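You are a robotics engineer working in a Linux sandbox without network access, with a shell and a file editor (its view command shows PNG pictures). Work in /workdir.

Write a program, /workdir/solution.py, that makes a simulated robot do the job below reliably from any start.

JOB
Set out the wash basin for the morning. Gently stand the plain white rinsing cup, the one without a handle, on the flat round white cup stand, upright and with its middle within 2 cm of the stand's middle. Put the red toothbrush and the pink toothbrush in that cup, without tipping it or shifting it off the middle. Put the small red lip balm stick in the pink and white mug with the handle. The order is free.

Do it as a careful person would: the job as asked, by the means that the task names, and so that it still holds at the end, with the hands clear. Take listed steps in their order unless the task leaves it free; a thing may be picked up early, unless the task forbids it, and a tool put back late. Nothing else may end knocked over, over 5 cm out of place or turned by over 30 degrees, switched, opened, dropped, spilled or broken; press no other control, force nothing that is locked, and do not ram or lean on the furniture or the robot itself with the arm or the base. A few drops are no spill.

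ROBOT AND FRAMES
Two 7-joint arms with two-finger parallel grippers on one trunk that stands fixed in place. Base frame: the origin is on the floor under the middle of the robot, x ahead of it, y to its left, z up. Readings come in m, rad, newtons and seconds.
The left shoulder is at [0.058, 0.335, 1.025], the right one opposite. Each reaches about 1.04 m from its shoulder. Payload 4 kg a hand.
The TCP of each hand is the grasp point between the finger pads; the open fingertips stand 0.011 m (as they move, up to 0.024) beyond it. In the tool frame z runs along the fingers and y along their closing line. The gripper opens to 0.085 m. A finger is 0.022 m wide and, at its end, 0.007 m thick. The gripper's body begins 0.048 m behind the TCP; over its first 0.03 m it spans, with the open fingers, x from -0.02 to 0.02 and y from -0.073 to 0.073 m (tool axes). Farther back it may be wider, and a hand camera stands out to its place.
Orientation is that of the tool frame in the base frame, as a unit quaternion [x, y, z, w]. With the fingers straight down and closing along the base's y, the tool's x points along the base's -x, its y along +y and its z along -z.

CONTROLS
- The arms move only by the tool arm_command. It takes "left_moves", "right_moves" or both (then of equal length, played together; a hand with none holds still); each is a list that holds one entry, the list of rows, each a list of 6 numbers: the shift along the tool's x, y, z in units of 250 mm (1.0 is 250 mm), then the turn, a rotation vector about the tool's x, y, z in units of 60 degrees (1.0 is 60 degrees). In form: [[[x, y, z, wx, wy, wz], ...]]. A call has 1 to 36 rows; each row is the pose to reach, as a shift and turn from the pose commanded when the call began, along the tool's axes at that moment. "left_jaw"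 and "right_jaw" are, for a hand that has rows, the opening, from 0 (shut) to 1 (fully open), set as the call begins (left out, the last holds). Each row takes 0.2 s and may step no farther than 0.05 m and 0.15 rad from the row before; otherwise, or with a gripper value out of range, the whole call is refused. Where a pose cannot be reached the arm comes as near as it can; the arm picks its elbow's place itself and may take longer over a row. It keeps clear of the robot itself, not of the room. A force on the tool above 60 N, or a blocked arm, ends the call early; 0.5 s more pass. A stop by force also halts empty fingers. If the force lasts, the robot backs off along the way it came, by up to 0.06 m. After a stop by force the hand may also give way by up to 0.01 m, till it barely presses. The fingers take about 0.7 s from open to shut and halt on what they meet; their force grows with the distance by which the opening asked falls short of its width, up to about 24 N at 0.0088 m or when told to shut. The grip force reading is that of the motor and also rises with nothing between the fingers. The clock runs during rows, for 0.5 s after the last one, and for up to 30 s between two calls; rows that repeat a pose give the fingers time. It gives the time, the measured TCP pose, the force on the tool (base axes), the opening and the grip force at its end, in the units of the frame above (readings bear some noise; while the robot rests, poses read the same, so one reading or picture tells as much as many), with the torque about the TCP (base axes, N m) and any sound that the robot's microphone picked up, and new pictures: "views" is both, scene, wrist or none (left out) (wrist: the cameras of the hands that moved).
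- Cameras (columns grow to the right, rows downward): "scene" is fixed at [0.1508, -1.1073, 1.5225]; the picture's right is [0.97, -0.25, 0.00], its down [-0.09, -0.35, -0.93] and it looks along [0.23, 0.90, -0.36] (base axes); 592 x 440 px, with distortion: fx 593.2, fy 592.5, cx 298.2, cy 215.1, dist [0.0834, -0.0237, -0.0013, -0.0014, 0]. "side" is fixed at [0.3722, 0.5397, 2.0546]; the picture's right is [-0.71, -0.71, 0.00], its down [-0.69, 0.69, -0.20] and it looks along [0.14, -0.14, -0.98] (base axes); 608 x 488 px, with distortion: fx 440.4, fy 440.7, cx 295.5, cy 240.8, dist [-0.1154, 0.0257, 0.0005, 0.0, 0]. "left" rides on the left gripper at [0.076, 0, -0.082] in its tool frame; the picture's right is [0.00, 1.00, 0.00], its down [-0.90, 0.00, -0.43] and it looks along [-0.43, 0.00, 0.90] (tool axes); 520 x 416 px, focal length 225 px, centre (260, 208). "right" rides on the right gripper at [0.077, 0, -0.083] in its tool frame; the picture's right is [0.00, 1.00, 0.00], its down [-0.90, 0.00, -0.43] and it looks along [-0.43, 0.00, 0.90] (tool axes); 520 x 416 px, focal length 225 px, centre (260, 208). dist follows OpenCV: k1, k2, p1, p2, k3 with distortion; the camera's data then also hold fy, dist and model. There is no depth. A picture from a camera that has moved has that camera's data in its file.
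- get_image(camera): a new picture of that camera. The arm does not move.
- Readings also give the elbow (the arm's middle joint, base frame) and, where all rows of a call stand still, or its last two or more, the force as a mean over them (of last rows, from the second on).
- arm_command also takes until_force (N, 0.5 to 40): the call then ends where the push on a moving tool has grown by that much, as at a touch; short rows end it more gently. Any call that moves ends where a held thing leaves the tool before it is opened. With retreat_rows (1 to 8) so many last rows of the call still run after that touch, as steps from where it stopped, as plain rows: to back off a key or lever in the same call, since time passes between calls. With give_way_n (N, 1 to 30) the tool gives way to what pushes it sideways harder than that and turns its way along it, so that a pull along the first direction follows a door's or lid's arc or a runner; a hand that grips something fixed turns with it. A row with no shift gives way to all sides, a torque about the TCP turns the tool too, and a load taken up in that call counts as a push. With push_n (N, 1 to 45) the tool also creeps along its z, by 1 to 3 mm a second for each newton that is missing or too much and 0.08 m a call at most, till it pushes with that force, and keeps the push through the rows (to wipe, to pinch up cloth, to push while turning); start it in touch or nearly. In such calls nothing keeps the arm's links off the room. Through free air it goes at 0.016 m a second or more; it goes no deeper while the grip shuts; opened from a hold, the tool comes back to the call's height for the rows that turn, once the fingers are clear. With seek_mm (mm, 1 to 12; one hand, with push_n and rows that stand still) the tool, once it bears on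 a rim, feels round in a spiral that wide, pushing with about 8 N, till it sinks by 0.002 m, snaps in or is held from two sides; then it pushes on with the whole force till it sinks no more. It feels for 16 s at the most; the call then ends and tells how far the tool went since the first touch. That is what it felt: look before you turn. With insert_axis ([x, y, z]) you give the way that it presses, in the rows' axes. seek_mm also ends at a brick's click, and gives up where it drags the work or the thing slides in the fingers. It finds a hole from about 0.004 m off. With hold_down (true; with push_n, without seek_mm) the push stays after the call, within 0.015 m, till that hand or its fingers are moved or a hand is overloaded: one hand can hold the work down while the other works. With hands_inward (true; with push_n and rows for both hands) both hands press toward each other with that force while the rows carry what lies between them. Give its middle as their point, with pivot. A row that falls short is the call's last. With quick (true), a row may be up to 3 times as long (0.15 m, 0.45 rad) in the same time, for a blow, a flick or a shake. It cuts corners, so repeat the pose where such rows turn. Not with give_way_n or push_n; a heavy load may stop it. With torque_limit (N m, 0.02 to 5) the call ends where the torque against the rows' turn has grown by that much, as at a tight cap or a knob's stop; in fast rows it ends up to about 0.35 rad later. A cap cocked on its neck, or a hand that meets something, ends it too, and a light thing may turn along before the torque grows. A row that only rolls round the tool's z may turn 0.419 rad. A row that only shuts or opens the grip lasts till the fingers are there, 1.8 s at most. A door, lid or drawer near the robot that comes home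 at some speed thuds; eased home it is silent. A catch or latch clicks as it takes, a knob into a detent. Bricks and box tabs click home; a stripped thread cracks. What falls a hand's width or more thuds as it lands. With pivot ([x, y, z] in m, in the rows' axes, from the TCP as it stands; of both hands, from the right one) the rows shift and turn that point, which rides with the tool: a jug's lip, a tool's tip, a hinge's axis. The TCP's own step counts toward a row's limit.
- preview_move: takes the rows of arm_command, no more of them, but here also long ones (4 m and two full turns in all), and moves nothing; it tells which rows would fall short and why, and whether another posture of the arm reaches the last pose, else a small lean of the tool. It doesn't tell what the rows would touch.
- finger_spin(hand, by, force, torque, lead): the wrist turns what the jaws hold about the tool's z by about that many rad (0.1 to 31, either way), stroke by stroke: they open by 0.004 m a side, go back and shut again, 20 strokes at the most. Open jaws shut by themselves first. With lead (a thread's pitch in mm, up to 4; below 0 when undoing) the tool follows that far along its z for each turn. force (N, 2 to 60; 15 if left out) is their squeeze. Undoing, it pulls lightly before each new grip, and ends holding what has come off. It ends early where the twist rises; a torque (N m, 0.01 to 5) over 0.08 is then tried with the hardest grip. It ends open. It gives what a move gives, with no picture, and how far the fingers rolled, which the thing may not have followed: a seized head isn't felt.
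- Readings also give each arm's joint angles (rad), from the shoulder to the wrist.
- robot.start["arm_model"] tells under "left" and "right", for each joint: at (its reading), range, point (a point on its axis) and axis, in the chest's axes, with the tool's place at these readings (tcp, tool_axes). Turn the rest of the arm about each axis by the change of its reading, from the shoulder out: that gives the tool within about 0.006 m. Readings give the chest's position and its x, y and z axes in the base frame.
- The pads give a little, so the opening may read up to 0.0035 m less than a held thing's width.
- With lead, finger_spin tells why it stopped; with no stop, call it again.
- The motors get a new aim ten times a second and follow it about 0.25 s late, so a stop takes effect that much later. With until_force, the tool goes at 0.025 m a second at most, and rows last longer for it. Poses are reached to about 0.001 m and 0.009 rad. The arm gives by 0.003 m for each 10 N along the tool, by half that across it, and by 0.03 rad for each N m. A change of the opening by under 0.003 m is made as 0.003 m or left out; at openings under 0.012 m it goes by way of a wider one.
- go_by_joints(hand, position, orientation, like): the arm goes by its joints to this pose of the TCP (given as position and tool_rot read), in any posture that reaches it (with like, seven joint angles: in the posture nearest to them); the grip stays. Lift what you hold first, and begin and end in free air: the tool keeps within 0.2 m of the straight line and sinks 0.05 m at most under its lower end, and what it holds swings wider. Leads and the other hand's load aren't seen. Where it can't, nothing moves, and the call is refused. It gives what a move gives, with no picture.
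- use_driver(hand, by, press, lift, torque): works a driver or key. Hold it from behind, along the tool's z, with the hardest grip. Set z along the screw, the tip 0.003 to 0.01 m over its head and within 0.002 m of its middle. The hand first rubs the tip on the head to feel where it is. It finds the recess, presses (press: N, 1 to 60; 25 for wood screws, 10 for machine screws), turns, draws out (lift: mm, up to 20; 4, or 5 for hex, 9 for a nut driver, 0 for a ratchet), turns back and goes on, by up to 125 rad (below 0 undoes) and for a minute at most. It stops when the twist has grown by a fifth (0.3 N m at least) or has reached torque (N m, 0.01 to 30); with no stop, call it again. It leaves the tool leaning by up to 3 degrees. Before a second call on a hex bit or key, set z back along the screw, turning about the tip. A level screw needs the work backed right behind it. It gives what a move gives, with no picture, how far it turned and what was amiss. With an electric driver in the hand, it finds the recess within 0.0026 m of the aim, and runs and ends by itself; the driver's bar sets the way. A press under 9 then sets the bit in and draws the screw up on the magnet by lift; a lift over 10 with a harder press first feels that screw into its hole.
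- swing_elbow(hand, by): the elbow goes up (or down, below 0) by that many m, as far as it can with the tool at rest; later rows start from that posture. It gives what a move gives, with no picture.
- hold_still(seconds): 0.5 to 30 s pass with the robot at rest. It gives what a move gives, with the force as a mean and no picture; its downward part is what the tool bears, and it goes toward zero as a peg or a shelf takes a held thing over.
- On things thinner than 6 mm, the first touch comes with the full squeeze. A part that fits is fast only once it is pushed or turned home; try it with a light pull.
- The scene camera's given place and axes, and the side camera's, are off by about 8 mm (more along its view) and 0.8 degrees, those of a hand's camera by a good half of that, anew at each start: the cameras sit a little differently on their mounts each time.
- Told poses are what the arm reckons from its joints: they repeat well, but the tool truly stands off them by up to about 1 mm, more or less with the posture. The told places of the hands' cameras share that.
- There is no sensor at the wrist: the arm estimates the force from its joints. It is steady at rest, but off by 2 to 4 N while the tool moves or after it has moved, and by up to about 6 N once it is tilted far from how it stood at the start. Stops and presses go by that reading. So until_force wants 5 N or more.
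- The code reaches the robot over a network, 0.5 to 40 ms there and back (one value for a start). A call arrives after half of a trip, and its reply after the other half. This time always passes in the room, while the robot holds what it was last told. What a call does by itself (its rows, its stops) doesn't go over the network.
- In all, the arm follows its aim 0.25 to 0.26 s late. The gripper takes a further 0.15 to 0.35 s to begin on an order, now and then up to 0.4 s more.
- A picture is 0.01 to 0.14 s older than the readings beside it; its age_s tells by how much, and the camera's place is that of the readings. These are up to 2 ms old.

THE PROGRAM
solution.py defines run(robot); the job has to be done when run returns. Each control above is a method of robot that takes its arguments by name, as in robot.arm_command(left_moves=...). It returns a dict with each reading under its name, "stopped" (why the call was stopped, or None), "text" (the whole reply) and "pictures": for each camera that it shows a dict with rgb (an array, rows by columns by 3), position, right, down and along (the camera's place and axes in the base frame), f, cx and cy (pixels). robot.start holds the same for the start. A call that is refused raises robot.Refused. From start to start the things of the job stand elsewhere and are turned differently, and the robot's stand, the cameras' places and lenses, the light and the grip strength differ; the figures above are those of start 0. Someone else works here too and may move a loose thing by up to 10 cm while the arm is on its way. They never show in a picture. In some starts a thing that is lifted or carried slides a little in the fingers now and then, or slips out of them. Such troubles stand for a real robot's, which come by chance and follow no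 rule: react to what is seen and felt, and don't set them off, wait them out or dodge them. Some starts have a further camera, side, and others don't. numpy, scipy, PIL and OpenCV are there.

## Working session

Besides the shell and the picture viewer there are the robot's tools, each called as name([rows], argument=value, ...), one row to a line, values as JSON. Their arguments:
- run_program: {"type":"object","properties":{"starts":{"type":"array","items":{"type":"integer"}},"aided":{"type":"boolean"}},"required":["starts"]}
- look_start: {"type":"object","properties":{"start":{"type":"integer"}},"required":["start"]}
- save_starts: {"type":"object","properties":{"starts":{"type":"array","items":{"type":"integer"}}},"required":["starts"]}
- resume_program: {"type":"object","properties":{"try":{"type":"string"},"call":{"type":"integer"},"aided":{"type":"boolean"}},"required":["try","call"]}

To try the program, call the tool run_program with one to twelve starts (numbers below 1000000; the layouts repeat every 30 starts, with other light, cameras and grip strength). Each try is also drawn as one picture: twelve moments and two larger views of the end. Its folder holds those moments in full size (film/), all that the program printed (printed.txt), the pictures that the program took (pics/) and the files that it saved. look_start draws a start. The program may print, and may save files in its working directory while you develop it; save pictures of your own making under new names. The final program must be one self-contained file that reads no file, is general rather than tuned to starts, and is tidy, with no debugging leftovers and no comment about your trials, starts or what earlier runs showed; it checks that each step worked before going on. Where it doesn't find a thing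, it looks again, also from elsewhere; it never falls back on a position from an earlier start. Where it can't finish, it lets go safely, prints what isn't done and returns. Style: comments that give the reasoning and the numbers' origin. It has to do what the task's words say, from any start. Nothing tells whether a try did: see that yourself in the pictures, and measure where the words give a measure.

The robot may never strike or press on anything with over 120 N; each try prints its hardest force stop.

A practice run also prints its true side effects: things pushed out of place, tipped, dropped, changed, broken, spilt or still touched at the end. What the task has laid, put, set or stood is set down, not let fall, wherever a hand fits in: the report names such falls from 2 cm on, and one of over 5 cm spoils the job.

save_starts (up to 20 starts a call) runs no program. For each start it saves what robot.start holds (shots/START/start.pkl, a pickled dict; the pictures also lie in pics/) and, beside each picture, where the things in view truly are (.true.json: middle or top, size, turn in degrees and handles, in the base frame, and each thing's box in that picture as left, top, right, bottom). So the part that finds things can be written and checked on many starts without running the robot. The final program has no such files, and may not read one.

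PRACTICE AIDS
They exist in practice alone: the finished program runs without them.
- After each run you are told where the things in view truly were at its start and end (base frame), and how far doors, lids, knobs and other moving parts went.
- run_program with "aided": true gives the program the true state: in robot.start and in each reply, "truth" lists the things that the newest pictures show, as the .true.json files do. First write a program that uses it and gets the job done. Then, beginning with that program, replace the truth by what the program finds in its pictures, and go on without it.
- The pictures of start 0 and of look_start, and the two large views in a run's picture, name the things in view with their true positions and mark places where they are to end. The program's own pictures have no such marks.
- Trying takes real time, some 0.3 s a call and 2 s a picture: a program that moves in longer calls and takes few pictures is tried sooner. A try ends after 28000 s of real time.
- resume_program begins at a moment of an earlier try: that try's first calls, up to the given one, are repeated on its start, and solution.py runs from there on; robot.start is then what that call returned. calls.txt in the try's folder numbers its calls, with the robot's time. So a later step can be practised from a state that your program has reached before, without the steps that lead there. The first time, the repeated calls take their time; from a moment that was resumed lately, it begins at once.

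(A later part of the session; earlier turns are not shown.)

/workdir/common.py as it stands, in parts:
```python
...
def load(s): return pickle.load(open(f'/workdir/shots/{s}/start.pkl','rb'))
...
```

```bash
cd /workdir && ls -la . src dev runs && cat build.sh && cat src/a_geom.py
```

```text
.:
total 124
drwxr-xr-x 10 agent agent  4096 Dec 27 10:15 .
drwxr-xr-x 22 root  root   4096 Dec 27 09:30 ..
drwxr-xr-x  2 agent agent  4096 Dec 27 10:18 __pycache__
-rw-r--r--  1 agent agent  2567 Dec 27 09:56 ba.py
-rwxr-xr-x  1 agent agent   188 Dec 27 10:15 build.sh
-rw-r--r--  1 agent agent  1591 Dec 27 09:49 common.py
-rw-r--r--  1 agent agent   180 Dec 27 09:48 crop.py
drwxr-xr-x  2 agent agent  4096 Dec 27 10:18 dev
-rw-r--r--  1 agent agent   410 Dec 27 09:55 lm.py
-rw-r--r--  1 agent agent  1224 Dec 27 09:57 m1.py
-rw-r--r--  1 agent agent  1935 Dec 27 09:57 m2.py
-rw-r--r--  1 agent agent   503 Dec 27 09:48 mont.py
-rw-r--r--  1 agent agent  1393 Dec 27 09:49 ortho.py
-rw-r--r--  1 agent agent  1974 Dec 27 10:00 ov.py
drwxr-xr-x  2 agent agent  4096 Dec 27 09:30 pics
drwxr-xr-x  4 agent agent  4096 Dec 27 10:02 runs
drwxr-xr-x 35 agent agent  4096 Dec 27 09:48 shots
-rw-r--r--  1 agent agent 36206 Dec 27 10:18 solution.py
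drwxr-xr-x  2 agent agent  4096 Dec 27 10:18 src
drwxr-xr-x  3 agent agent  4096 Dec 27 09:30 start0
-rw-r--r--  1 agent agent   522 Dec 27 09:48 tab.py
-rw-r--r--  1 agent agent  2019 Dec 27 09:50 tri.py
drwxr-xr-x  2 agent agent  4096 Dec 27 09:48 v

dev:
total 32
drwxr-xr-x  2 agent agent 4096 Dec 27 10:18 .
drwxr-xr-x 10 agent agent 4096 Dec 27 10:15 ..
-rw-r--r--  1 agent agent 1842 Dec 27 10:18 aided.py
-rw-r--r--  1 agent agent 1735 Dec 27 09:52 kin.py
-rw-r--r--  1 agent agent  991 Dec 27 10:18 rec.py
-rw-r--r--  1 agent agent  872 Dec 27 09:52 t1.py
-rw-r--r--  1 agent agent 1990 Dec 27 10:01 t2.py
-rw-r--r--  1 agent agent 1580 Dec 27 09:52 tour.py

runs:
total 16
drwxr-xr-x  4 agent agent 4096 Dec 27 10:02 .
drwxr-xr-x 10 agent agent 4096 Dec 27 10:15 ..
drwxr-xr-x  4 agent agent 4096 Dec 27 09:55 003_start1
drwxr-xr-x  4 agent agent 4096 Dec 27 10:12 004_start11

src:
total 44
drwxr-xr-x  2 agent agent  4096 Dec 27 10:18 .
drwxr-xr-x 10 agent agent  4096 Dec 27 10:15 ..
-rw-r--r--  1 agent agent 10417 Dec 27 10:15 a_geom.py
-rw-r--r--  1 agent agent 11058 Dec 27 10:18 b_arm.py
-rw-r--r--  1 agent agent 11898 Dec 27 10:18 d_job.py
#!/bin/bash
# build.sh [extra dev files]: solution.py = the src parts (+ extras)
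cd /workdir; cat src/[a-z]_*.py "$@" > solution.py; python3 -m py_compile solution.py && wc -l solution.py
"""Sets out the wash basin: cup on its stand, two toothbrushes in it, lip balm in the mug.

The program finds the basin in the pictures and works in the basin's frame: origin on the
floor under the middle of the bowl, x towards the mirror, y to the left, z up, in metres.
Each step starts from a fresh look and ends with one, so a thing that was moved or has
slipped is simply taken up again from where it is seen.
"""
from dataclasses import dataclass

import cv2
import numpy as np
from scipy import ndimage
from scipy.optimize import least_squares
from scipy.spatial.transform import Rotation

UP = np.array([0.0, 0.0, 1.0])


class Setback(Exception):
    """A step did not go as planned; the hand is empty and the step may be tried anew."""


# ---------------------------------------------------------------- poses

def unit(v):
    v = np.asarray(v, float)
    return v / np.maximum(np.linalg.norm(v, axis=-1, keepdims=True), 1e-12)


def turn(rotation_vector):
    v = np.asarray(rotation_vector, float)
    return Rotation.from_rotvec(v.reshape(-1, 3)).as_matrix().reshape(v.shape[:-1] + (3, 3))


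def turn_of(matrix):
    return Rotation.from_matrix(matrix.reshape(-1, 3, 3)).as_rotvec().reshape(matrix.shape[:-1])


def turn_between(a, b):
    """The least turn that brings direction a to direction b."""
    axis = np.cross(a, b)
    angle = np.arctan2(np.linalg.norm(axis, axis=-1), np.sum(a * b, axis=-1))
    return turn(unit(axis) * angle[..., None])


def make_pose(position, axes=np.eye(3)):
    """4 x 4 pose(s); like the other helpers it takes whole arrays of them."""
    position = np.asarray(position, float)
    pose = np.zeros(np.broadcast_shapes(position.shape[:-1], axes.shape[:-2]) + (4, 4))
    pose[..., :3, :3], pose[..., :3, 3], pose[..., 3, 3] = axes, position, 1.0
    return pose


def carry(pose, points):
    """Points (n, 3) given in a pose's axes, seen from outside: (..., n, 3)."""
    return np.asarray(points) @ np.swapaxes(pose[..., :3, :3], -1, -2) + pose[..., None, :3, 3]


def shifted(pose, by):
    return make_pose(pose[..., :3, 3] + by, pose[..., :3, :3])


def backed(pose, distance):
    """The tool drawn back along its fingers."""
    return shifted(pose, -distance * pose[..., :3, 2])


def between(a, b, shares):
    """Poses on the straight way from a to b: (..., len(shares), 4, 4)."""
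    shares = np.asarray(shares, float)[:, None]
    a, b = a[..., None, :, :], b[..., None, :, :]
    swing = turn_of(np.swapaxes(a[..., :3, :3], -1, -2) @ b[..., :3, :3])
    return make_pose(a[..., :3, 3] + shares * (b - a)[..., :3, 3], a[..., :3, :3] @ turn(shares * swing))


def level(heading):
    """The level direction with this heading (degrees from x)."""
    heading = np.radians(heading)
    return np.stack([np.cos(heading), np.sin(heading), 0 * heading], -1)


def heading_of(direction):
    return np.degrees(np.arctan2(direction[..., 1], direction[..., 0]))


def aim(heading, pitch):
    """Tool axes with the fingers pitched down by so many degrees, jaws level, camera on top."""
    ahead, pitch = level(heading), np.radians(np.asarray(pitch, float))[..., None]
    z = ahead * np.cos(pitch) - UP * np.sin(pitch)
    x = ahead * np.sin(pitch) + UP * np.cos(pitch)
    return np.stack([x, np.cross(z, x), z], -1)


def combinations(*values):
    return [grid.ravel() for grid in np.meshgrid(*values, indexing='ij')]


# ---------------------------------------------------------------- shapes
# A shape is a function that tells how far points are from it.

def box(x, y, z):
    low, high = np.array([x, y, z], float).T

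    def distance(p):
        out = np.maximum(low - p, p - high)
        return np.linalg.norm(np.maximum(out, 0), axis=-1) + np.minimum(out.max(-1), 0)
    return distance


def rod(a, b, radius):
    a, along = np.asarray(a, float), np.subtract(b, a)

    def distance(p):
        share = np.clip((p - a) @ along / (along @ along), 0, 1)
        return np.linalg.norm(p - a - share[..., None] * along, axis=-1) - radius
    return distance


def turned_shape(foot, axis, profile, wall):
    """A hollow round thing, from its wall's line as (radius, height) points."""
    pieces = [rod(a, b, wall / 2) for a, b in zip(profile, profile[1:])]

    def distance(p):
        height = (p - foot) @ axis
        radius = np.linalg.norm(p - foot - height[..., None] * axis, axis=-1)
        return np.min([piece(np.stack([radius, height], -1)) for piece in pieces], axis=0)
    return distance


def clearance(centres, radii, shapes):
    """The least gap between a set of balls (..., n, 3) and the shapes."""
    return np.min([(shape(centres) - radii).min(-1) for shape in shapes], axis=0)


# ---------------------------------------------------------------- the basin and what is round it
# Measured by triangulation with the hand camera; counter, bowl and wall also by touch.

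COUNTER = 0.790
BOWL_FLOOR = 0.643


def bowl_share(p):
    """0 in the middle of the bowl, 1 on its rim, a rounded oblong of 0.38 by 0.58 m."""
    return np.cbrt(np.abs(p[..., 0] / 0.192) ** 3 + np.abs(p[..., 1] / 0.288) ** 3)


def surface_height(p):
    """The bowl's floor is flat over its inner 55 % and then curves up to the counter."""
    return BOWL_FLOOR + (COUNTER - BOWL_FLOOR) * np.clip((bowl_share(p) - 0.55) / 0.45, 0, 1) ** 2.2


def front_edge(y):
    """The counter's front bows out towards the user."""
    return -0.238 + np.interp(np.abs(y), [0, 0.1, 0.2, 0.3, 0.4, 0.5], [0, 0.007, 0.027, 0.057, 0.09, 0.123])


def on_basin(p, margin=0.0):
    x, y = p[..., 0], p[..., 1]
    return (x > front_edge(y) + margin) & (x < 0.26 - margin) & (np.abs(y) < 0.5 - margin)


def basin_top(p):
    """Height over the counter or bowl; on the bowl's steep wall the true gap is about half of it."""
    share = bowl_share(p)
    over = (p[..., 2] - surface_height(p)) * np.where((share > 0.7) & (share < 1), 0.55, 1.0)
    return np.maximum(over, front_edge(p[..., 1]) - p[..., 0])


def splashback(p):
    """It leans back by 30 degrees from the counter's rear edge."""
    return (0.25 - p[..., 0]) * 0.866 + (p[..., 2] - COUNTER) * 0.5


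ROOM = [
    basin_top,
    splashback,
    box((0.31, 1), (-1, 1), (0, 3)),                     # back wall
    box((-0.37, 1), (-1, -0.501), (0, 3)),               # side wall
    box((-0.225, -0.082), (-0.6, -0.425), (0.74, 1.27)),  # hanging towel
    box((-0.26, -0.045), (-0.6, -0.435), (1.22, 1.45)),  # towel ring
    box((-0.50, 0.3), (0.522, 1.2), (0, 1.04)),          # washing machine
    box((-0.30, 0.1), (0.57, 1.2), (1.0, 1.13)),         # tissue box on it
    box((0.21, 1), (-1, 1), (1.10, 3)),                  # mirror cabinet
    box((0.16, 1), (0.26, 0.51), (1.11, 3)),             # its left door, which stands ajar
    box((0.225, 1), (-0.33, 0.06), (0, 0.875)),          # ledge of the tap
    rod((0.185, -0.064, 0.912), (0.28, -0.064, 0.92), 0.033),   # spout
    rod((0.205, -0.268, 0.93), (0.28, -0.268, 0.91), 0.028),    # tap lever
    rod((0.263, 0.022, 0.86), (0.263, 0.022, 0.89), 0.015),     # drain knob
    rod((0.281, -0.392, 0.948), (0.29, -0.392, 1.0), 0.04),     # hanging sponge
    # Keep-out zones for the toiletries that are no part of the job.
    rod((0.105, -0.398, 0.80), (0.105, -0.398, 0.89), 0.019),   # toothpaste tube
    box((0.097, 0.113), (-0.425, -0.371), (0.87, 0.946)),       # its flat end
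    rod((0.171, -0.430, 0.80), (0.171, -0.430, 0.965), 0.012),  # blue toothbrush
    rod((0.143, -0.316, 0.80), (0.144, -0.317, 0.947), 0.007),  # white toothbrush
    box((0.162, 0.236), (0.225, 0.315), (0.7, 0.815)),          # soap
]


# ---------------------------------------------------------------- the things of the job

@dataclass(frozen=True)
class Kind:
    """Measures of a thing: length from foot to top, radius at the foot and at the top."""
    name: str
    length: float
    foot_radius: float
    top_radius: float
    floor: float = 0.0      # height of a vessel's inner floor; 0 for a solid thing


CUP = Kind('rinsing cup', 0.085, 0.028, 0.0365, floor=0.005)
MUG = Kind('mug', 0.060, 0.028, 0.036, floor=0.005)
STAND = Kind('cup stand', 0.012, 0.046, 0.046)
RED = Kind('red toothbrush', 0.175, 0.006, 0.006)
PINK = Kind('pink toothbrush', 0.155, 0.006, 0.006)
BALM = Kind('lip balm', 0.068, 0.0085, 0.0085)


@dataclass
class Thing:
    """Every thing of the job is round or thin, so its foot and its axis tell how it lies."""
    kind: Kind
    foot: np.ndarray
    axis: np.ndarray

    def at(self, height):
        return self.foot + np.multiply.outer(height, self.axis)

    @property
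    def top(self):
        return self.at(self.kind.length)

    @property
    def middle(self):
        return self.at(self.kind.length / 2)

    @property
    def tilt(self):
        return np.degrees(np.arccos(np.clip(self.axis[2], -1, 1)))

    def moved(self, pose):
        return Thing(self.kind, carry(pose, [self.foot])[0], pose[:3, :3] @ self.axis)

    def apart(self, other):
        return max(np.linalg.norm(self.foot - other.foot), np.linalg.norm(self.top - other.top))

    def ring(self, height, radius, count=48):
        """Points round the axis, and the outward direction at each."""
        outward = level(np.arange(count) * 360 / count) @ turn_between(UP, self.axis).T
        return self.at(height) + radius * outward, outward

    def shape(self):
        kind = self.kind
        if kind.floor:
            profile = [(0, 0.003), (kind.foot_radius - 0.002, 0.003), (kind.top_radius - 0.002, kind.length - 0.002)]
            return turned_shape(self.foot, self.axis, profile, 0.004)
        if kind is STAND:
            return turned_shape(self.foot, self.axis, [(0, 0.006), (kind.top_radius - 0.006, 0.006)], kind.length)
        radius = kind.top_radius
        return rod(self.at(radius / 2), self.at(kind.length - radius / 2), radius)

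    def balls(self):
        """The thing as rows of x, y, z, radius, for when it rides in the hand."""
        kind = self.kind
        if kind.floor:
            rings = [self.ring(0.003 + share * (kind.length - 0.006), radius - 0.003, 16)[0] for share, radius
                     in zip((0, 0.5, 1), np.linspace(kind.foot_radius, kind.top_radius, 3))]
            return np.c_[np.vstack(rings), np.full(48, 0.003)]
        radius = kind.top_radius
        centres = self.at(np.arange(radius, kind.length, 0.012))
        return np.c_[centres, np.full(len(centres), radius)]
```

```bash
cd /workdir && cat src/b_arm.py
```

```text
# ---------------------------------------------------------------- the arms

FULL_OPENING = 0.085
UPPER_ARM, FOREARM, WRIST_TO_TCP = 0.421, 0.314, 0.310     # from the arm model's joint points
LINK_RADIUS = 0.055


def fingertip(opening):
    """How far the tips stand beyond the TCP: they swing on links of 57 mm (0.011 open, 0.024 shut)."""
    return np.sqrt(0.0572 ** 2 - (opening / 2 - 0.0048) ** 2) - 0.033


def hand_balls(opening):
    """Fingers, palm, camera and wrist as rows of x, y, z, radius in the tool's axes.

    The measures come from the robot's description and from its pictures.
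    """
    inner, tip = opening / 2, fingertip(opening)
    knuckle = np.array([inner + 0.008, tip - 0.048])
    heel = knuckle + (0.018, -0.007)
    crank = np.array([0.055, -0.067]) + np.array([0.007, -0.024]) * opening / FULL_OPENING
    links = [((inner + 0.0035, tip - 0.0035), (inner + 0.0035, tip - 0.034), 5, (-0.0075, 0, 0.0075), 0.0035),
             ((inner + 0.008, tip - 0.014), knuckle + (0.002, 0.008), 3, (0,), 0.007),
             (knuckle, (0.0127, -0.081), 5, (-0.013, 0, 0.013), 0.0065),
             (heel, crank, 5, (-0.007, 0.007), 0.007)]
    balls = [(x, side * y, z, radius) for a, b, count, xs, radius in links
             for y, z in np.linspace(a, b, count) for x in xs for side in (-1, 1)]
    balls += [(0, y, -0.056, 0.008) for y in (-0.009, 0, 0.009)]                          # palm plate
    balls += [(x, y, -0.086, 0.02) for x in (-0.017, 0.017) for y in (-0.02, 0.02)]       # palm
    balls += [(0, 0, -0.11, 0.04), (0, 0, -0.14, 0.043), (-0.047, 0, -0.107, 0.022)]      # body, plug
    balls += [(0, 0, z, 0.048) for z in (-0.18, -0.22, -0.26)] + [(0, 0, -WRIST_TO_TCP, 0.065)]
    balls += [(0.086, 0, -0.098, 0.026), (0.055, 0, -0.112, 0.016)]                       # camera, bracket
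    balls += [(0.058, y, -0.158, 0.02) for y in (-0.03, 0, 0.03)]                         # wrist housing
    return np.array(balls)


class Chain:
    """One arm's joints in the base frame, built from the robot's own arm model."""

    def __init__(self, start, name):
        model = start['arm_model'][name]
        chest = make_pose(start['chest position'], np.array(start['chest axes'], float).T)
        self.zero, self.limits = np.array(model['at']), np.array(model['range'])
        self.points = carry(chest, model['point'])
        self.axes = unit(np.array(model['axis']) @ chest[:3, :3].T)
        self.tool = chest @ make_pose(model['tcp'], Rotation.from_matrix(np.array(model['tool_axes']).T).as_matrix())

    def forward(self, angles):
        """The tool's pose, and a point and the axis of each joint."""
        pose, points, axes = np.eye(4), [], []
        for point, axis, spin in zip(self.points, self.axes, turn(self.axes * (angles - self.zero)[:, None])):
            points.append(pose[:3, :3] @ point + pose[:3, 3])
            axes.append(pose[:3, :3] @ axis)
            pose = pose @ make_pose(point - spin @ point, spin)
        return pose @ self.tool, np.array(points), np.array(axes)

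    def solve(self, goal, angles):
        """The least change of the joints that reaches the goal, as the arm itself does; None if none."""
        for _ in range(60):
            pose, points, axes = self.forward(angles)
            miss = np.r_[goal[:3, 3] - pose[:3, 3], 0.3 * turn_of(goal[:3, :3] @ pose[:3, :3].T)]
            if np.linalg.norm(miss) < 5e-4:
                return angles
            jacobian = np.vstack([np.cross(axes, pose[:3, 3] - points).T, 0.3 * axes.T])
            step = jacobian.T @ np.linalg.solve(jacobian @ jacobian.T + 1e-4 * np.eye(6), miss)
            angles = np.clip(angles + step * min(1, 0.3 / np.abs(step).max()), *self.limits.T)
        return None


class Body:
    """The robot, its newest readings, and where it stands before the basin."""

    def __init__(self, robot):
        self.robot, self.readings = robot, robot.start
        self.base = np.eye(4)       # the base frame's pose in the basin frame

    def call(self, control, **arguments):
        self.readings = getattr(self.robot, control)(**arguments)
        return self.readings


class Hand:
    """One arm with its gripper, commanded in the basin frame."""

    FREE, LADEN, NEAR, TOUCHING = 0.035, 0.018, 0.008, 0.0015      # metres a row of 0.2 s

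    def __init__(self, body, name):
        self.body, self.name = body, name
        self.chain = Chain(body.robot.start, name)

    def read(self, what):
        return np.array(self.body.readings[f'{self.name}_{what}'], float)

    @property
    def pose(self):
        return self.body.base @ make_pose(self.read('position'), Rotation.from_quat(self.read('tool_rot')).as_matrix())

    @property
    def opening(self):
        return float(np.clip(self.read('grip_width'), 0, FULL_OPENING))

    @property
    def shoulder(self):
        return carry(self.body.base, self.chain.points[1:2])[0]

    def posture(self, poses):
        """Wrist and raised elbow for tool poses, and by how much (m) the arm falls short of them."""
        wrist = backed(poses, WRIST_TO_TCP)[..., :3, 3]
        span = np.linalg.norm(wrist - self.shoulder, axis=-1, keepdims=True)
        along = (wrist - self.shoulder) / span
        ahead = np.minimum((UPPER_ARM ** 2 - FOREARM ** 2 + span ** 2) / (2 * span), UPPER_ARM)
        elbow = self.shoulder + ahead * along + np.sqrt(UPPER_ARM ** 2 - ahead ** 2) * unit(UP - along[..., 2:] * along)
        bend = np.arccos(np.clip(np.sum(unit(wrist - elbow) * poses[..., :3, 2], axis=-1), -1, 1))
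        # The stretched arm spans 0.735 m and the folded one 0.243 m; the wrist bends by 2.04 rad.
        short = np.max([span[..., 0] - 0.72, 0.29 - span[..., 0], 0.3 * (bend - 1.85), 0 * bend], axis=0)
        return elbow, bend, short

    def strain(self, poses):
        """A cost, in metres of clearance, for poses out of reach or with a nearly straight wrist."""
        elbow, bend, short = self.posture(poses)
        crowding = np.maximum(0.03 - clearance(elbow[..., None, :], LINK_RADIUS, ROOM), 0)
        return 2 * short + crowding + 0.002 * np.maximum(1 - bend / 0.35, 0)

    def follows(self, poses):
        """Whether the joints can follow these poses from where they are, with the links clear."""
        angles = self.read('joint angles')
        slack = np.minimum(0.1, np.abs(self.chain.limits - angles[:, None]).min(1))
        for pose in np.linalg.inv(self.body.base) @ poses:
            angles = self.chain.solve(pose, angles)
            if angles is None or (np.abs(self.chain.limits - angles[:, None]).min(1) < 0.9 * slack).any():
                return False
            points = carry(self.body.base, self.chain.forward(angles)[1])
            if clearance(np.linspace(points[3], points[5], 5), LINK_RADIUS, ROOM) < 0.005:
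                return False
        return True

    def steps(self, goals, step):
        """Poses a row apart that lead through the goals; a row turns by 0.14 rad at most."""
        poses = [self.pose]
        for goal in goals:
            change = np.linalg.inv(poses[-1]) @ goal
            count = max(np.linalg.norm(change[:3, 3]) / step, np.linalg.norm(turn_of(change[:3, :3])) / min(6 * step, 0.14))
            poses.extend(between(poses[-1], goal, np.linspace(0, 1, int(count) + 2)[1:]))
        return np.array(poses[1:])

    def move(self, goals, step, opening=None, **options):
        """Goes straight through the goals. Tells why it stopped early, or None."""
        poses = self.steps(goals, step)
        for first in range(0, len(poses), 34):
            change = np.linalg.inv(self.pose) @ poses[first:first + 34]
            rows = np.c_[change[:, :3, 3] / 0.25, turn_of(change[:, :3, :3]) / np.radians(60)].tolist()
            if first + 34 >= len(poses) and 'until_force' not in options:
                rows += 2 * rows[-1:]       # the arm follows 0.25 s late; let it come to rest
            arguments = {f'{self.name}_moves': [rows], **options}
            if opening is not None:
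                arguments[f'{self.name}_jaw'] = float(np.clip(opening / FULL_OPENING, 0, 1))
            stopped = self.body.call('arm_command', **arguments)['stopped']
            if stopped:
                return stopped
        return None

    def grip(self, opening):
        """Sets the opening with the arm at rest; the fingers may take 1.5 s in all."""
        self.body.call('arm_command', **{f'{self.name}_moves': [[[0.0] * 6] * 6],
                                         f'{self.name}_jaw': float(np.clip(opening / FULL_OPENING, 0, 1))})

    def raise_elbow(self):
        """The elbow wanders as the wrist turns; the plans take it to be up."""
        sag = self.posture(self.pose)[0][2] - carry(self.body.base, [self.read('elbow')])[0, 2]
        if sag > 0.04:
            try:
                self.body.call('swing_elbow', hand=self.name, by=float(sag))
            except self.body.robot.Refused:
                pass

    def route(self, goal, balls, shapes, margin=0.02):
        """Goals that lead to this one round the shapes: straight if that is clear, else by two via poses."""
        start = self.pose
        ends = clearance(carry(np.array([start, goal]), balls[:, :3]), balls[:, 3], shapes).min()
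        direct = self.steps([goal], 0.015)
        if (clearance(carry(direct, balls[:, :3]), balls[:, 3], shapes).min() > min(margin, ends) - 0.001
                and not self.posture(direct)[2].max() > 0.01 and self.follows(direct)):
            return [goal]
        # Via poses at the thirds of the way, shifted at random; a turn may also go the long way round.
        chance = np.random.default_rng(0)
        count = 180
        offsets = chance.normal(size=(count, 1, 3)) + 0.5 * chance.normal(size=(count, 2, 3))
        offsets *= np.linspace(0, 0.15, count)[:, None, None]
        spins = np.resize([0, 0, 1, -1], count) * (np.linalg.norm(turn_of(start[:3, :3].T @ goal[:3, :3])) > 1.2)
        thirds = between(start, goal, [1 / 3, 2 / 3])
        vias = make_pose(thirds[:, :3, 3] + offsets,
                         turn(spins[:, None, None] * np.outer([1, 2], UP) * 2 * np.pi / 3) @ thirds[:, :3, :3])
        corners = np.concatenate([np.tile(start, (count, 1, 1, 1)), vias, np.tile(goal, (count, 1, 1, 1))], axis=1)
        ways = between(corners[:, :-1], corners[:, 1:], np.linspace(0, 1, 9)[1:]).reshape(count, -1, 4, 4)
        gaps = clearance(carry(ways, balls[:, :3]), balls[:, 3], shapes)
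        lengths = np.linalg.norm(np.diff(corners[..., :3, 3], axis=1), axis=-1).sum(1)
        costs = (lengths + 0.1 * np.abs(spins) + 30 * np.maximum(margin - gaps, 0).mean(1)
                 + 30 * np.maximum(min(margin, ends) - gaps.min(1), 0) + 10 * self.posture(ways)[2].max(1))
        for best in np.argsort(costs)[:60]:
            way = self.steps(corners[best, 1:], 0.012)
            gap = clearance(carry(way, balls[:, :3]), balls[:, 3], shapes).min()
            if gap > min(0.004, ends - 0.001) and self.follows(way):
                return list(corners[best, 1:])
        return None
```

```bash
cd /workdir && cat src/d_job.py dev/aided.py dev/rec.py
```

```text
# ---------------------------------------------------------------- choosing grasps and places

STANDOFF = 0.09         # from here the hand camera sees all of a thing, clear of the fingers
ENOUGH = 0.014          # more clearance than this is worth nothing to a plan


def least_gap(poses, balls, shapes):
    """The least clearance over each row of poses (n, m, 4, 4)."""
    return clearance(carry(poses, balls[:, :3]), balls[:, 3], shapes).min(1)


def way_in(poses):
    """Poses along the last stretch to a grasp, or the first stretch away from a place."""
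    return between(poses, backed(poses, STANDOFF), np.linspace(0, 1, 7))


def merit(hand, gaps, ways):
    """Clearance up to what is enough, less the arm's strain and any needless sideways approach."""
    ahead = unit((ways[:, 0, :3, 3] - hand.shoulder) * (1, 1, 0))
    askew = np.abs(np.sum(ahead * ways[:, 0, :3, 1], axis=-1))
    return np.minimum(gaps, ENOUGH) - hand.strain(ways).max(1) - 0.001 * askew


def grasp_options(thing):
    """Tool poses that take a thing across its axis, and the openings to come with."""
    kind = thing.kind
    if kind is CUP:
        # Round the body just under the rim: the cup widens upward, so it hangs safely there.
        height, depth, pitches, openings = kind.length - 0.022, 0.0, (45, 35, 55, 25), (FULL_OPENING,)
    elif kind is BALM:
        # By the cap, so that the fingers can follow it into the mug.
        height, depth, pitches, openings = kind.length - 0.012, 0.008, (55, 45, 65, 35), (0.05, 0.034)
    else:
        # By the neck, under the 25 mm head and near the fingertips, which then stay over the cup's rim.
        height, depth, pitches, openings = kind.length - 0.039, 0.010, (40, 30, 50, 20), (0.04, 0.024)
    heading, pitch = combinations(np.arange(-180, 180, 5), pitches)
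    poses = backed(make_pose(thing.at(height), turn_between(UP, thing.axis) @ aim(heading, pitch)), depth)
    return poses, 0.00005 * np.abs(pitch - pitches[0]), openings


class Job:
    def __init__(self, robot):
        self.body = Body(robot)
        self.hands = {name: Hand(self.body, name) for name in ('left', 'right')}
        self.eyes = Eyes(self.body, self.hands)
        self.things = {}        # where each kind was seen last
        self.holders = []

    def shapes(self, *without):
        return ROOM + self.holders + [thing.shape() for kind, thing in self.things.items() if kind not in without]

    def hand_for(self, place):
        return min(self.hands.values(), key=lambda hand: np.linalg.norm(hand.shoulder - place))

    def travel(self, hand, goal, load=None, opening=None):
        """Through free air to a pose, with the thing in hand (given in the tool's axes) if there is one."""
        balls = hand_balls(hand.opening)
        if opening is not None and abs(opening - hand.opening) > 0.005:
            balls = np.vstack([balls, hand_balls(opening)])
        if load is not None:
            balls = np.vstack([balls, load.balls()])
        shapes = self.shapes(load.kind) if load else self.shapes()
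        goals = hand.route(goal, balls, shapes, 0.01 if load else 0.02)
        if goals is None:
            raise Setback('no clear way')
        stopped = hand.move(goals, Hand.LADEN if load else Hand.FREE, opening)
        print('  travel', len(goals), goal[:3, 3].round(3), 'miss', (hand.pose - goal)[:3, 3].round(4), hand.read('joint angles'), stopped)
        if stopped:
            raise Setback(stopped)

    def view_pose(self, hand, target, heading, pitch, distance):
        """A clear pose, near the one asked for, from which the fingers point at the target."""
        aside, down, back = combinations(np.arange(-30, 31, 10), np.arange(-20, 21, 10), (0, 0.04, -0.04))
        poses = backed(make_pose(target, aim(heading + aside, pitch + down)), (distance + back)[:, None])
        gaps = least_gap(poses[:, None], hand_balls(FULL_OPENING), self.shapes())
        worth = (np.minimum(gaps, 0.035) - 2 * hand.posture(poses)[2]
                 - 0.0002 * np.abs(aside) - 0.00015 * np.abs(down) - 0.05 * np.abs(back))
        return poses[np.argmax(worth)]

    def survey(self, hand, target, headings, pitch, kinds):
        views = []
        for heading in headings:
            self.travel(hand, self.view_pose(hand, target, heading, pitch, 0.24), opening=FULL_OPENING)
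            views.append(self.eyes.look(hand))
        for kind in kinds:
            self.things[kind] = self.eyes.find(kind, views)
        hand.raise_elbow()

    def plan_grasp(self, hand, thing):
        poses, cost, openings = grasp_options(thing)
        keep = hand.posture(poses)[2] < 0.02
        poses, cost = poses[keep], cost[keep]
        ways = np.concatenate([way_in(poses), between(poses, shifted(poses, 0.06 * UP), [0.3, 0.6, 1])], axis=1)
        plans = []
        for rank, opening in enumerate(openings):
            balls = hand_balls(opening)
            gaps = least_gap(ways, balls, self.shapes(thing.kind))
            gaps[least_gap(ways[:, :7], balls, [thing.shape()]) < 0.002] = -1
            worth = merit(hand, gaps, ways) - cost - 0.002 * rank
            best = np.argmax(worth)
            plans.append((worth[best], gaps[best], poses[best], opening))
        worth, gap, pose, opening = max(plans, key=lambda plan: plan[0])
        print(f'  grasp {thing.kind.name}: worth {worth:.4f} gap {gap:.4f} heading {heading_of(pose[:3, 2]):.0f} pitch {np.degrees(np.arcsin(-pose[2, 2])):.0f} opening {opening}')
        if worth < -0.003:
            raise Setback(f'no room to take the {thing.kind.name}')
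        return pose, opening

    def pick(self, hand, kind):
        """Takes the thing, looking again on the way in. Gives the thing in the tool's axes."""
        for _ in range(4):
            thing = self.things[kind]
            grasp, opening = self.plan_grasp(hand, thing)
            self.travel(hand, backed(grasp, STANDOFF), opening=max(opening, 0.05))
            seen = self.things[kind] = self.eyes.find(kind, [self.eyes.look(hand)], thing)
            if seen.apart(thing) > 0.005:
                continue
            grasp = shifted(grasp, seen.middle - thing.middle)
            hand.move([backed(grasp, 0.045)], Hand.LADEN, opening)
            if self.eyes.find(kind, [self.eyes.look(hand)], seen).apart(seen) > 0.005:
                hand.move([backed(grasp, STANDOFF)], Hand.LADEN)
                self.things[kind] = self.eyes.find(kind, [self.eyes.look(hand)], thing)
                continue
            stopped = hand.move([grasp], Hand.NEAR)
            hand.grip(0)
            print('  gripped', hand.opening, hand.read('gripper_force'), hand.read('force'), stopped)
            return seen.moved(np.linalg.inv(hand.pose))
        raise Setback(f'the {kind.name} does not stay in place')

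    def place_options(self, load):
        """Tool poses with the load upright on its support, and with it as it is let go."""
        kind = load.kind
        upright = turn_between(load.axis, UP)
        if kind is CUP:
            support = self.things[STAND].top
        else:
            vessel = self.things[MUG if kind is BALM else CUP]
            support = vessel.at(vessel.kind.floor)
        if kind in (CUP, BALM):
            spin = np.arange(0, 360, 5)
            feet, leans = np.tile(support, (len(spin), 1)), np.zeros((len(spin), 3))
        else:
            spin, side = combinations(np.arange(0, 360, 10), np.arange(0, 360, 20))
            feet, leans = support - 0.009 * level(side), np.radians(21) * level(side + 90)
        axes = turn(np.radians(spin)[:, None] * UP) @ upright
        leaned = turn(leans) @ axes
        return make_pose(feet - axes @ load.foot, axes), make_pose(feet - leaned @ load.foot, leaned)

    def plan_place(self, hand, load):
        kind = load.kind
        stood, final = self.place_options(load)
        keep = (hand.posture(stood)[2] < 0.02) & (hand.posture(final)[2] < 0.02)
        stood, final = stood[keep], final[keep]
        drop = 0.014 if kind is CUP else (MUG if kind is BALM else CUP).length + 0.01
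        opening = FULL_OPENING if kind is CUP else hand.opening + 0.014
        down = np.concatenate([between(stood, shifted(stood, drop * UP), np.linspace(0, 1, 5)),
                               between(stood, final, [0.5, 1])], axis=1)
        away = way_in(final)
        shapes = self.shapes(kind)
        gaps = np.minimum(least_gap(down, hand_balls(hand.opening), shapes), least_gap(away, hand_balls(opening), shapes))
        cost = 0
        if kind in (RED, PINK):
            others = [s for s in self.shapes(kind, CUP, STAND) if s is not basin_top]
            gaps = np.minimum(gaps, least_gap(down, load.balls(), others))
            lean = unit((final[:, :3, :3] @ load.axis) * (1, 1, 0))
            cost = 0.002 * (1 - lean[:, 0])
        worth = merit(hand, gaps, np.concatenate([away, down], axis=1)) - cost
        best = np.argmax(worth)
        print(f'  place {kind.name}: worth {worth[best]:.4f} gap {gaps[best]:.4f} heading {heading_of(stood[best, :3, 2]):.0f} lean {heading_of(final[best, :3, :3] @ load.axis):.0f}')
        return stood[best], final[best], drop, opening

    def transfer(self, hand, kind, target):
        load = self.pick(hand, kind)
        self.eyes.look(hand)
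        self.eyes.report(hand, load)
        lift = {CUP: 0.026, BALM: 0.015}.get(kind, 0.068)
        print('  lift', hand.move([shifted(hand.pose, lift * UP)], Hand.NEAR), hand.opening)
        self.eyes.look(hand)
        self.eyes.report(hand, load)
        stood, final, drop, opening = self.plan_place(hand, load)
        for _ in range(3):
            self.travel(hand, shifted(stood, drop * UP), load)
            before = self.things[target]
            self.things[target] = self.eyes.find(target, [self.eyes.look(hand)], before)
            self.eyes.report(hand, load)
            if self.things[target].apart(before) < 0.003:
                break
            stood, final, drop, opening = self.plan_place(hand, load)
        hand.move([shifted(stood, 0.012 * UP)], Hand.NEAR)
        self.eyes.look(hand)
        self.eyes.report(hand, load)
        stopped = hand.move([shifted(stood, -0.004 * UP)], Hand.TOUCHING, until_force=6)
        print('  touch', stopped, (hand.pose - stood)[:3, 3].round(4), hand.read('force'))
        rise = (hand.pose - stood)[2, 3] + 0.001
        hand.move([shifted(stood, rise * UP), shifted(final, rise * UP)], Hand.NEAR)
        self.eyes.look(hand)
        self.eyes.report(hand, load)
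        hand.grip(opening)
        hand.move([backed(hand.pose, STANDOFF)], Hand.NEAR)
        self.things[kind] = self.eyes.find(kind, [self.eyes.look(hand)])
        print('  now', self.things[kind])

    def run(self):
        self.eyes.find_basin()
        right = np.array([0.03, -0.36, 0.86])
        hand = self.hand_for(right)
        self.survey(hand, right, (-30, -75, -55), 35, (CUP, STAND, RED, PINK))
        self.holders = [rod(self.things[kind].foot, self.things[kind].at(height), radius)
                        for kind, height, radius in ((RED, 0.022, 0.017), (PINK, 0.035, 0.02))]
        for kind, target in ((CUP, STAND), (RED, CUP), (PINK, CUP)):
            try:
                self.transfer(hand, kind, target)
            except Setback as why:
                print('SETBACK', why)
                hand.grip(0.04)
            self.survey(hand, right, (-35, -60), 35, (CUP, STAND, RED, PINK))
        left = np.array([0.07, 0.37, 0.82])
        if hand is not self.hand_for(left):
            self.travel(hand, make_pose([-0.2, -0.2, 1.1], aim(0, 70)))
        hand = self.hand_for(left)
        self.survey(hand, left, (-10, 45, 15), 55, (MUG, BALM))
        try:
            self.transfer(hand, BALM, MUG)
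        except Setback as why:
            print('SETBACK', why)
        self.survey(hand, left, (0, 30), 60, (MUG, BALM))


def run(robot):
    Job(robot).run()


def true_things(reply):
    th=reply['truth']; return th['things'] if isinstance(th,dict) else th
def true_base(start):
    r=[x for x in true_things(start) if x['name']=='toothbrush' and x['size'][2]>0.17][0]
    R=turn(np.radians(r['yaw']-10)*UP)
    t=np.array(list(r['centre'][:2])+[0])-R@np.array([0.0805,-0.3555,0])
    return np.linalg.inv(make_pose(t,R))
class Eyes:
    def __init__(s,body,hands): s.body=body; s.raw={}
    def find_basin(s): s.body.base=true_base(s.body.robot.start); s.take(s.body.robot.start)
    def take(s,reply):
        names={'rinsing cup':CUP,'cup stand':STAND,'lip balm stick':BALM,'gargling mug':MUG}
        for x in true_things(reply):
            k=names.get(x['name'])
            if x['name']=='toothbrush' and k is None:
                if 'n' not in s.raw: s.raw['n']=1
                c=carry(s.body.base,[x['centre']])[0]
                if max(x['size'])>0.17 and np.linalg.norm(c[:2]-(0.171,-0.43))>0.015: k=RED
                elif max(x['size'])<0.17 and np.linalg.norm(c[:2]-(0.143,-0.315))>0.008 and np.linalg.norm(c[:2]-(0.171,-0.43))>0.015: k=PINK
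            if k: s.raw[k]=x
    def look(s,hand):
        r=s.body.robot.get_image(camera=hand.name); s.take(r); return r
    def find(s,kind,views,near=None):
        x=s.raw[kind]; c=np.array(x['centre']); ax=unit(np.array(x.get('up',x.get('axis',UP)),float))
        if kind is STAND: c=c-0.0095*level(x['yaw']+180)
        if kind is MUG: c=c-0.0125*level(x['yaw'])
        if x['tilt']>2: print('    tilted',x)
        return Thing(kind,c-ax*kind.length/2,ax).moved(s.body.base)
    def report(s,hand,load):
        t=s.find(load.kind,None); e=load.moved(hand.pose)
        print('    in hand: middle off',(t.middle-e.middle).round(4),'tilt',s.raw[load.kind]['tilt'],round(e.tilt),'w',hand.opening,'clock',s.body.readings['clock'])


import pickle, time, traceback
class Recorder:
    def __init__(s,robot): s.r=robot; s.start=robot.start; s.Refused=robot.Refused; s.log=[('start',{},robot.start)]
    def __getattr__(s,name):
        def call(**a):
            r=getattr(s.r,name)(**a); s.log.append((name,a,r))
            if r.get('stopped') and 'changed by as much' not in r['stopped']: print('   !! call',len(s.log)-1,r['stopped'])
            for k in r:
                if 'sound' in k or 'heard' in k: print('   !! call',len(s.log)-1,k,r[k])
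            return r
        return call
_run=run
def run(robot):
    rec=Recorder(robot); t=time.time(); c=time.process_time()
    try: _run(rec)
    finally:
        out=[]
        for n,a,r in rec.log:
            r=dict(r); r['pictures']={k:{**p,'rgb':cv2.imencode('.png',p['rgb'])[1]} for k,p in r.get('pictures',{}).items()}; out.append((n,a,r))
        pickle.dump(out,open('log.pkl','wb')); print('real s',round(time.time()-t),'cpu s',round(time.process_time()-c))
```

View /workdir/start0/pics/000_scene.png

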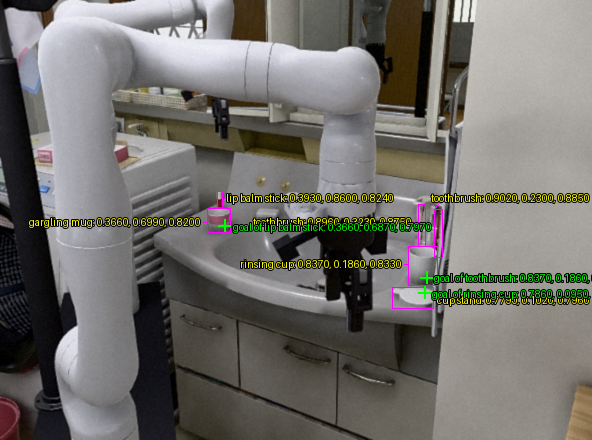

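```bash
cd /workdir && ./build.sh dev/aided.py dev/rec.py && python3 -c "
import json
d=json.load(open('shots/1/pics/000_left.true.json')) if __import__('os').path.exists('shots/1/pics/000_left.true.json') else None
print(json.dumps(d)[:3000])
"; ls shots/1 shots/1/pics
```

```text
763 solution.py
{"time_s": 0.0, "things": [{"name": "rinsing cup", "centre": [0.919, 0.134, 0.833], "size": [0.074, 0.07, 0.085], "yaw": -45.0, "tilt": 0, "foot_top_z": [0.79, 0.875], "box": [130, 338, 151, 380]}, {"name": "cup stand", "centre": [0.779, 0.102, 0.796], "size": [0.113, 0.094, 0.012], "yaw": -45.0, "tilt": 0, "foot_top_z": [0.79, 0.802], "box": [89, 292, 108, 309]}, {"name": "toothbrush", "centre": [0.902, 0.23, 0.885], "size": [0.01, 0.017, 0.175], "yaw": 55.0, "tilt": 0, "foot_top_z": [0.798, 0.973], "box": [150, 351, 173, 413]}, {"name": "toothbrush", "centre": [0.896, 0.323, 0.875], "size": [0.01, 0.017, 0.155], "yaw": -45.0, "tilt": 0, "foot_top_z": [0.798, 0.953], "box": [202, 339, 212, 376]}, {"name": "lip balm stick", "centre": [0.516, 0.846, 0.824], "size": [0.017, 0.017, 0.068], "yaw": -46.0, "tilt": 0, "foot_top_z": [0.79, 0.858], "box": [458, 201, 501, 226]}, {"name": "gargling mug", "centre": [0.385, 0.824, 0.82], "size": [0.095, 0.07, 0.06], "yaw": 159.0, "tilt": 0, "foot_top_z": [0.79, 0.85], "box": [458, 108, 520, 173]}, {"name": "rolled hand towel", "centre": [0.616, -0.728, 0.875], "size": [0.042, 0.125, 0.041], "yaw": -41.0, "tilt": 0, "foot_top_z": [0.854, 0.895]}, {"name": "hot towel cabinet door", "centre": [0.801, -0.687, 0.993], "handles": [[0.841, -0.778, 0.993]], "moves": "turns", "axis": [0.0, 0.0, -1.0], "pivot": [0.7, -0.597, 0.906], "now": 0.0, "shut_open": [0.0, 100.0]}, {"name": "mirror heater switch", "centre": [0.583, 0.764, 1.179], "handles": [[0.58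, 0.761, 1.186]], "moves": "turns", "axis": [-0.71, 0.71, 0.0], "pivot": [0.585, 0.767, 1.18], "now": -10.0, "shut_open": [-10.0, 10.0]}, {"name": "mirror light switch", "centre": [0.583, 0.764, 1.214], "handles": [[0.58, 0.761, 1.221]], "moves": "turns", "axis": [-0.71, 0.71, 0.0], "pivot": [0.585, 0.767, 1.215], "now": -10.0, "shut_open": [-10.0, 10.0]}, {"name": "rolled hand towel", "centre": [0.661, -0.767, 0.875], "size": [0.042, 0.125, 0.041], "yaw": -41.0, "tilt": 0, "foot_top_z": [0.854, 0.895]}, {"name": "bamboo tray", "centre": [0.661, -0.767, 0.859], "size": [0.2, 0.15, 0.018], "yaw": -41.0, "tilt": 0, "foot_top_z": [0.85, 0.868]}, {"name": "hot towel cabinet", "centre": [0.877, -0.608, 0.965], "size": [0.27, 0.2, 0.23], "yaw": -45.0, "tilt": 0, "foot_top_z": [0.85, 1.08]}, {"name": "rolled hand towel", "centre": [0.706, -0.807, 0.875], "size": [0.042, 0.125, 0.041], "yaw": -41.0, "tilt": 0, "foot_top_z": [0.854, 0.895]}]}
shots/1:
pics
start.pkl

shots/1/pics:
000_left.json
000_left.png
000_left.true.json
000_right.json
000_right.png
000_right.true.json
000_scene.json
000_scene.png
000_scene.true.json
000_side.json
000_side.png
000_side.true.json
```

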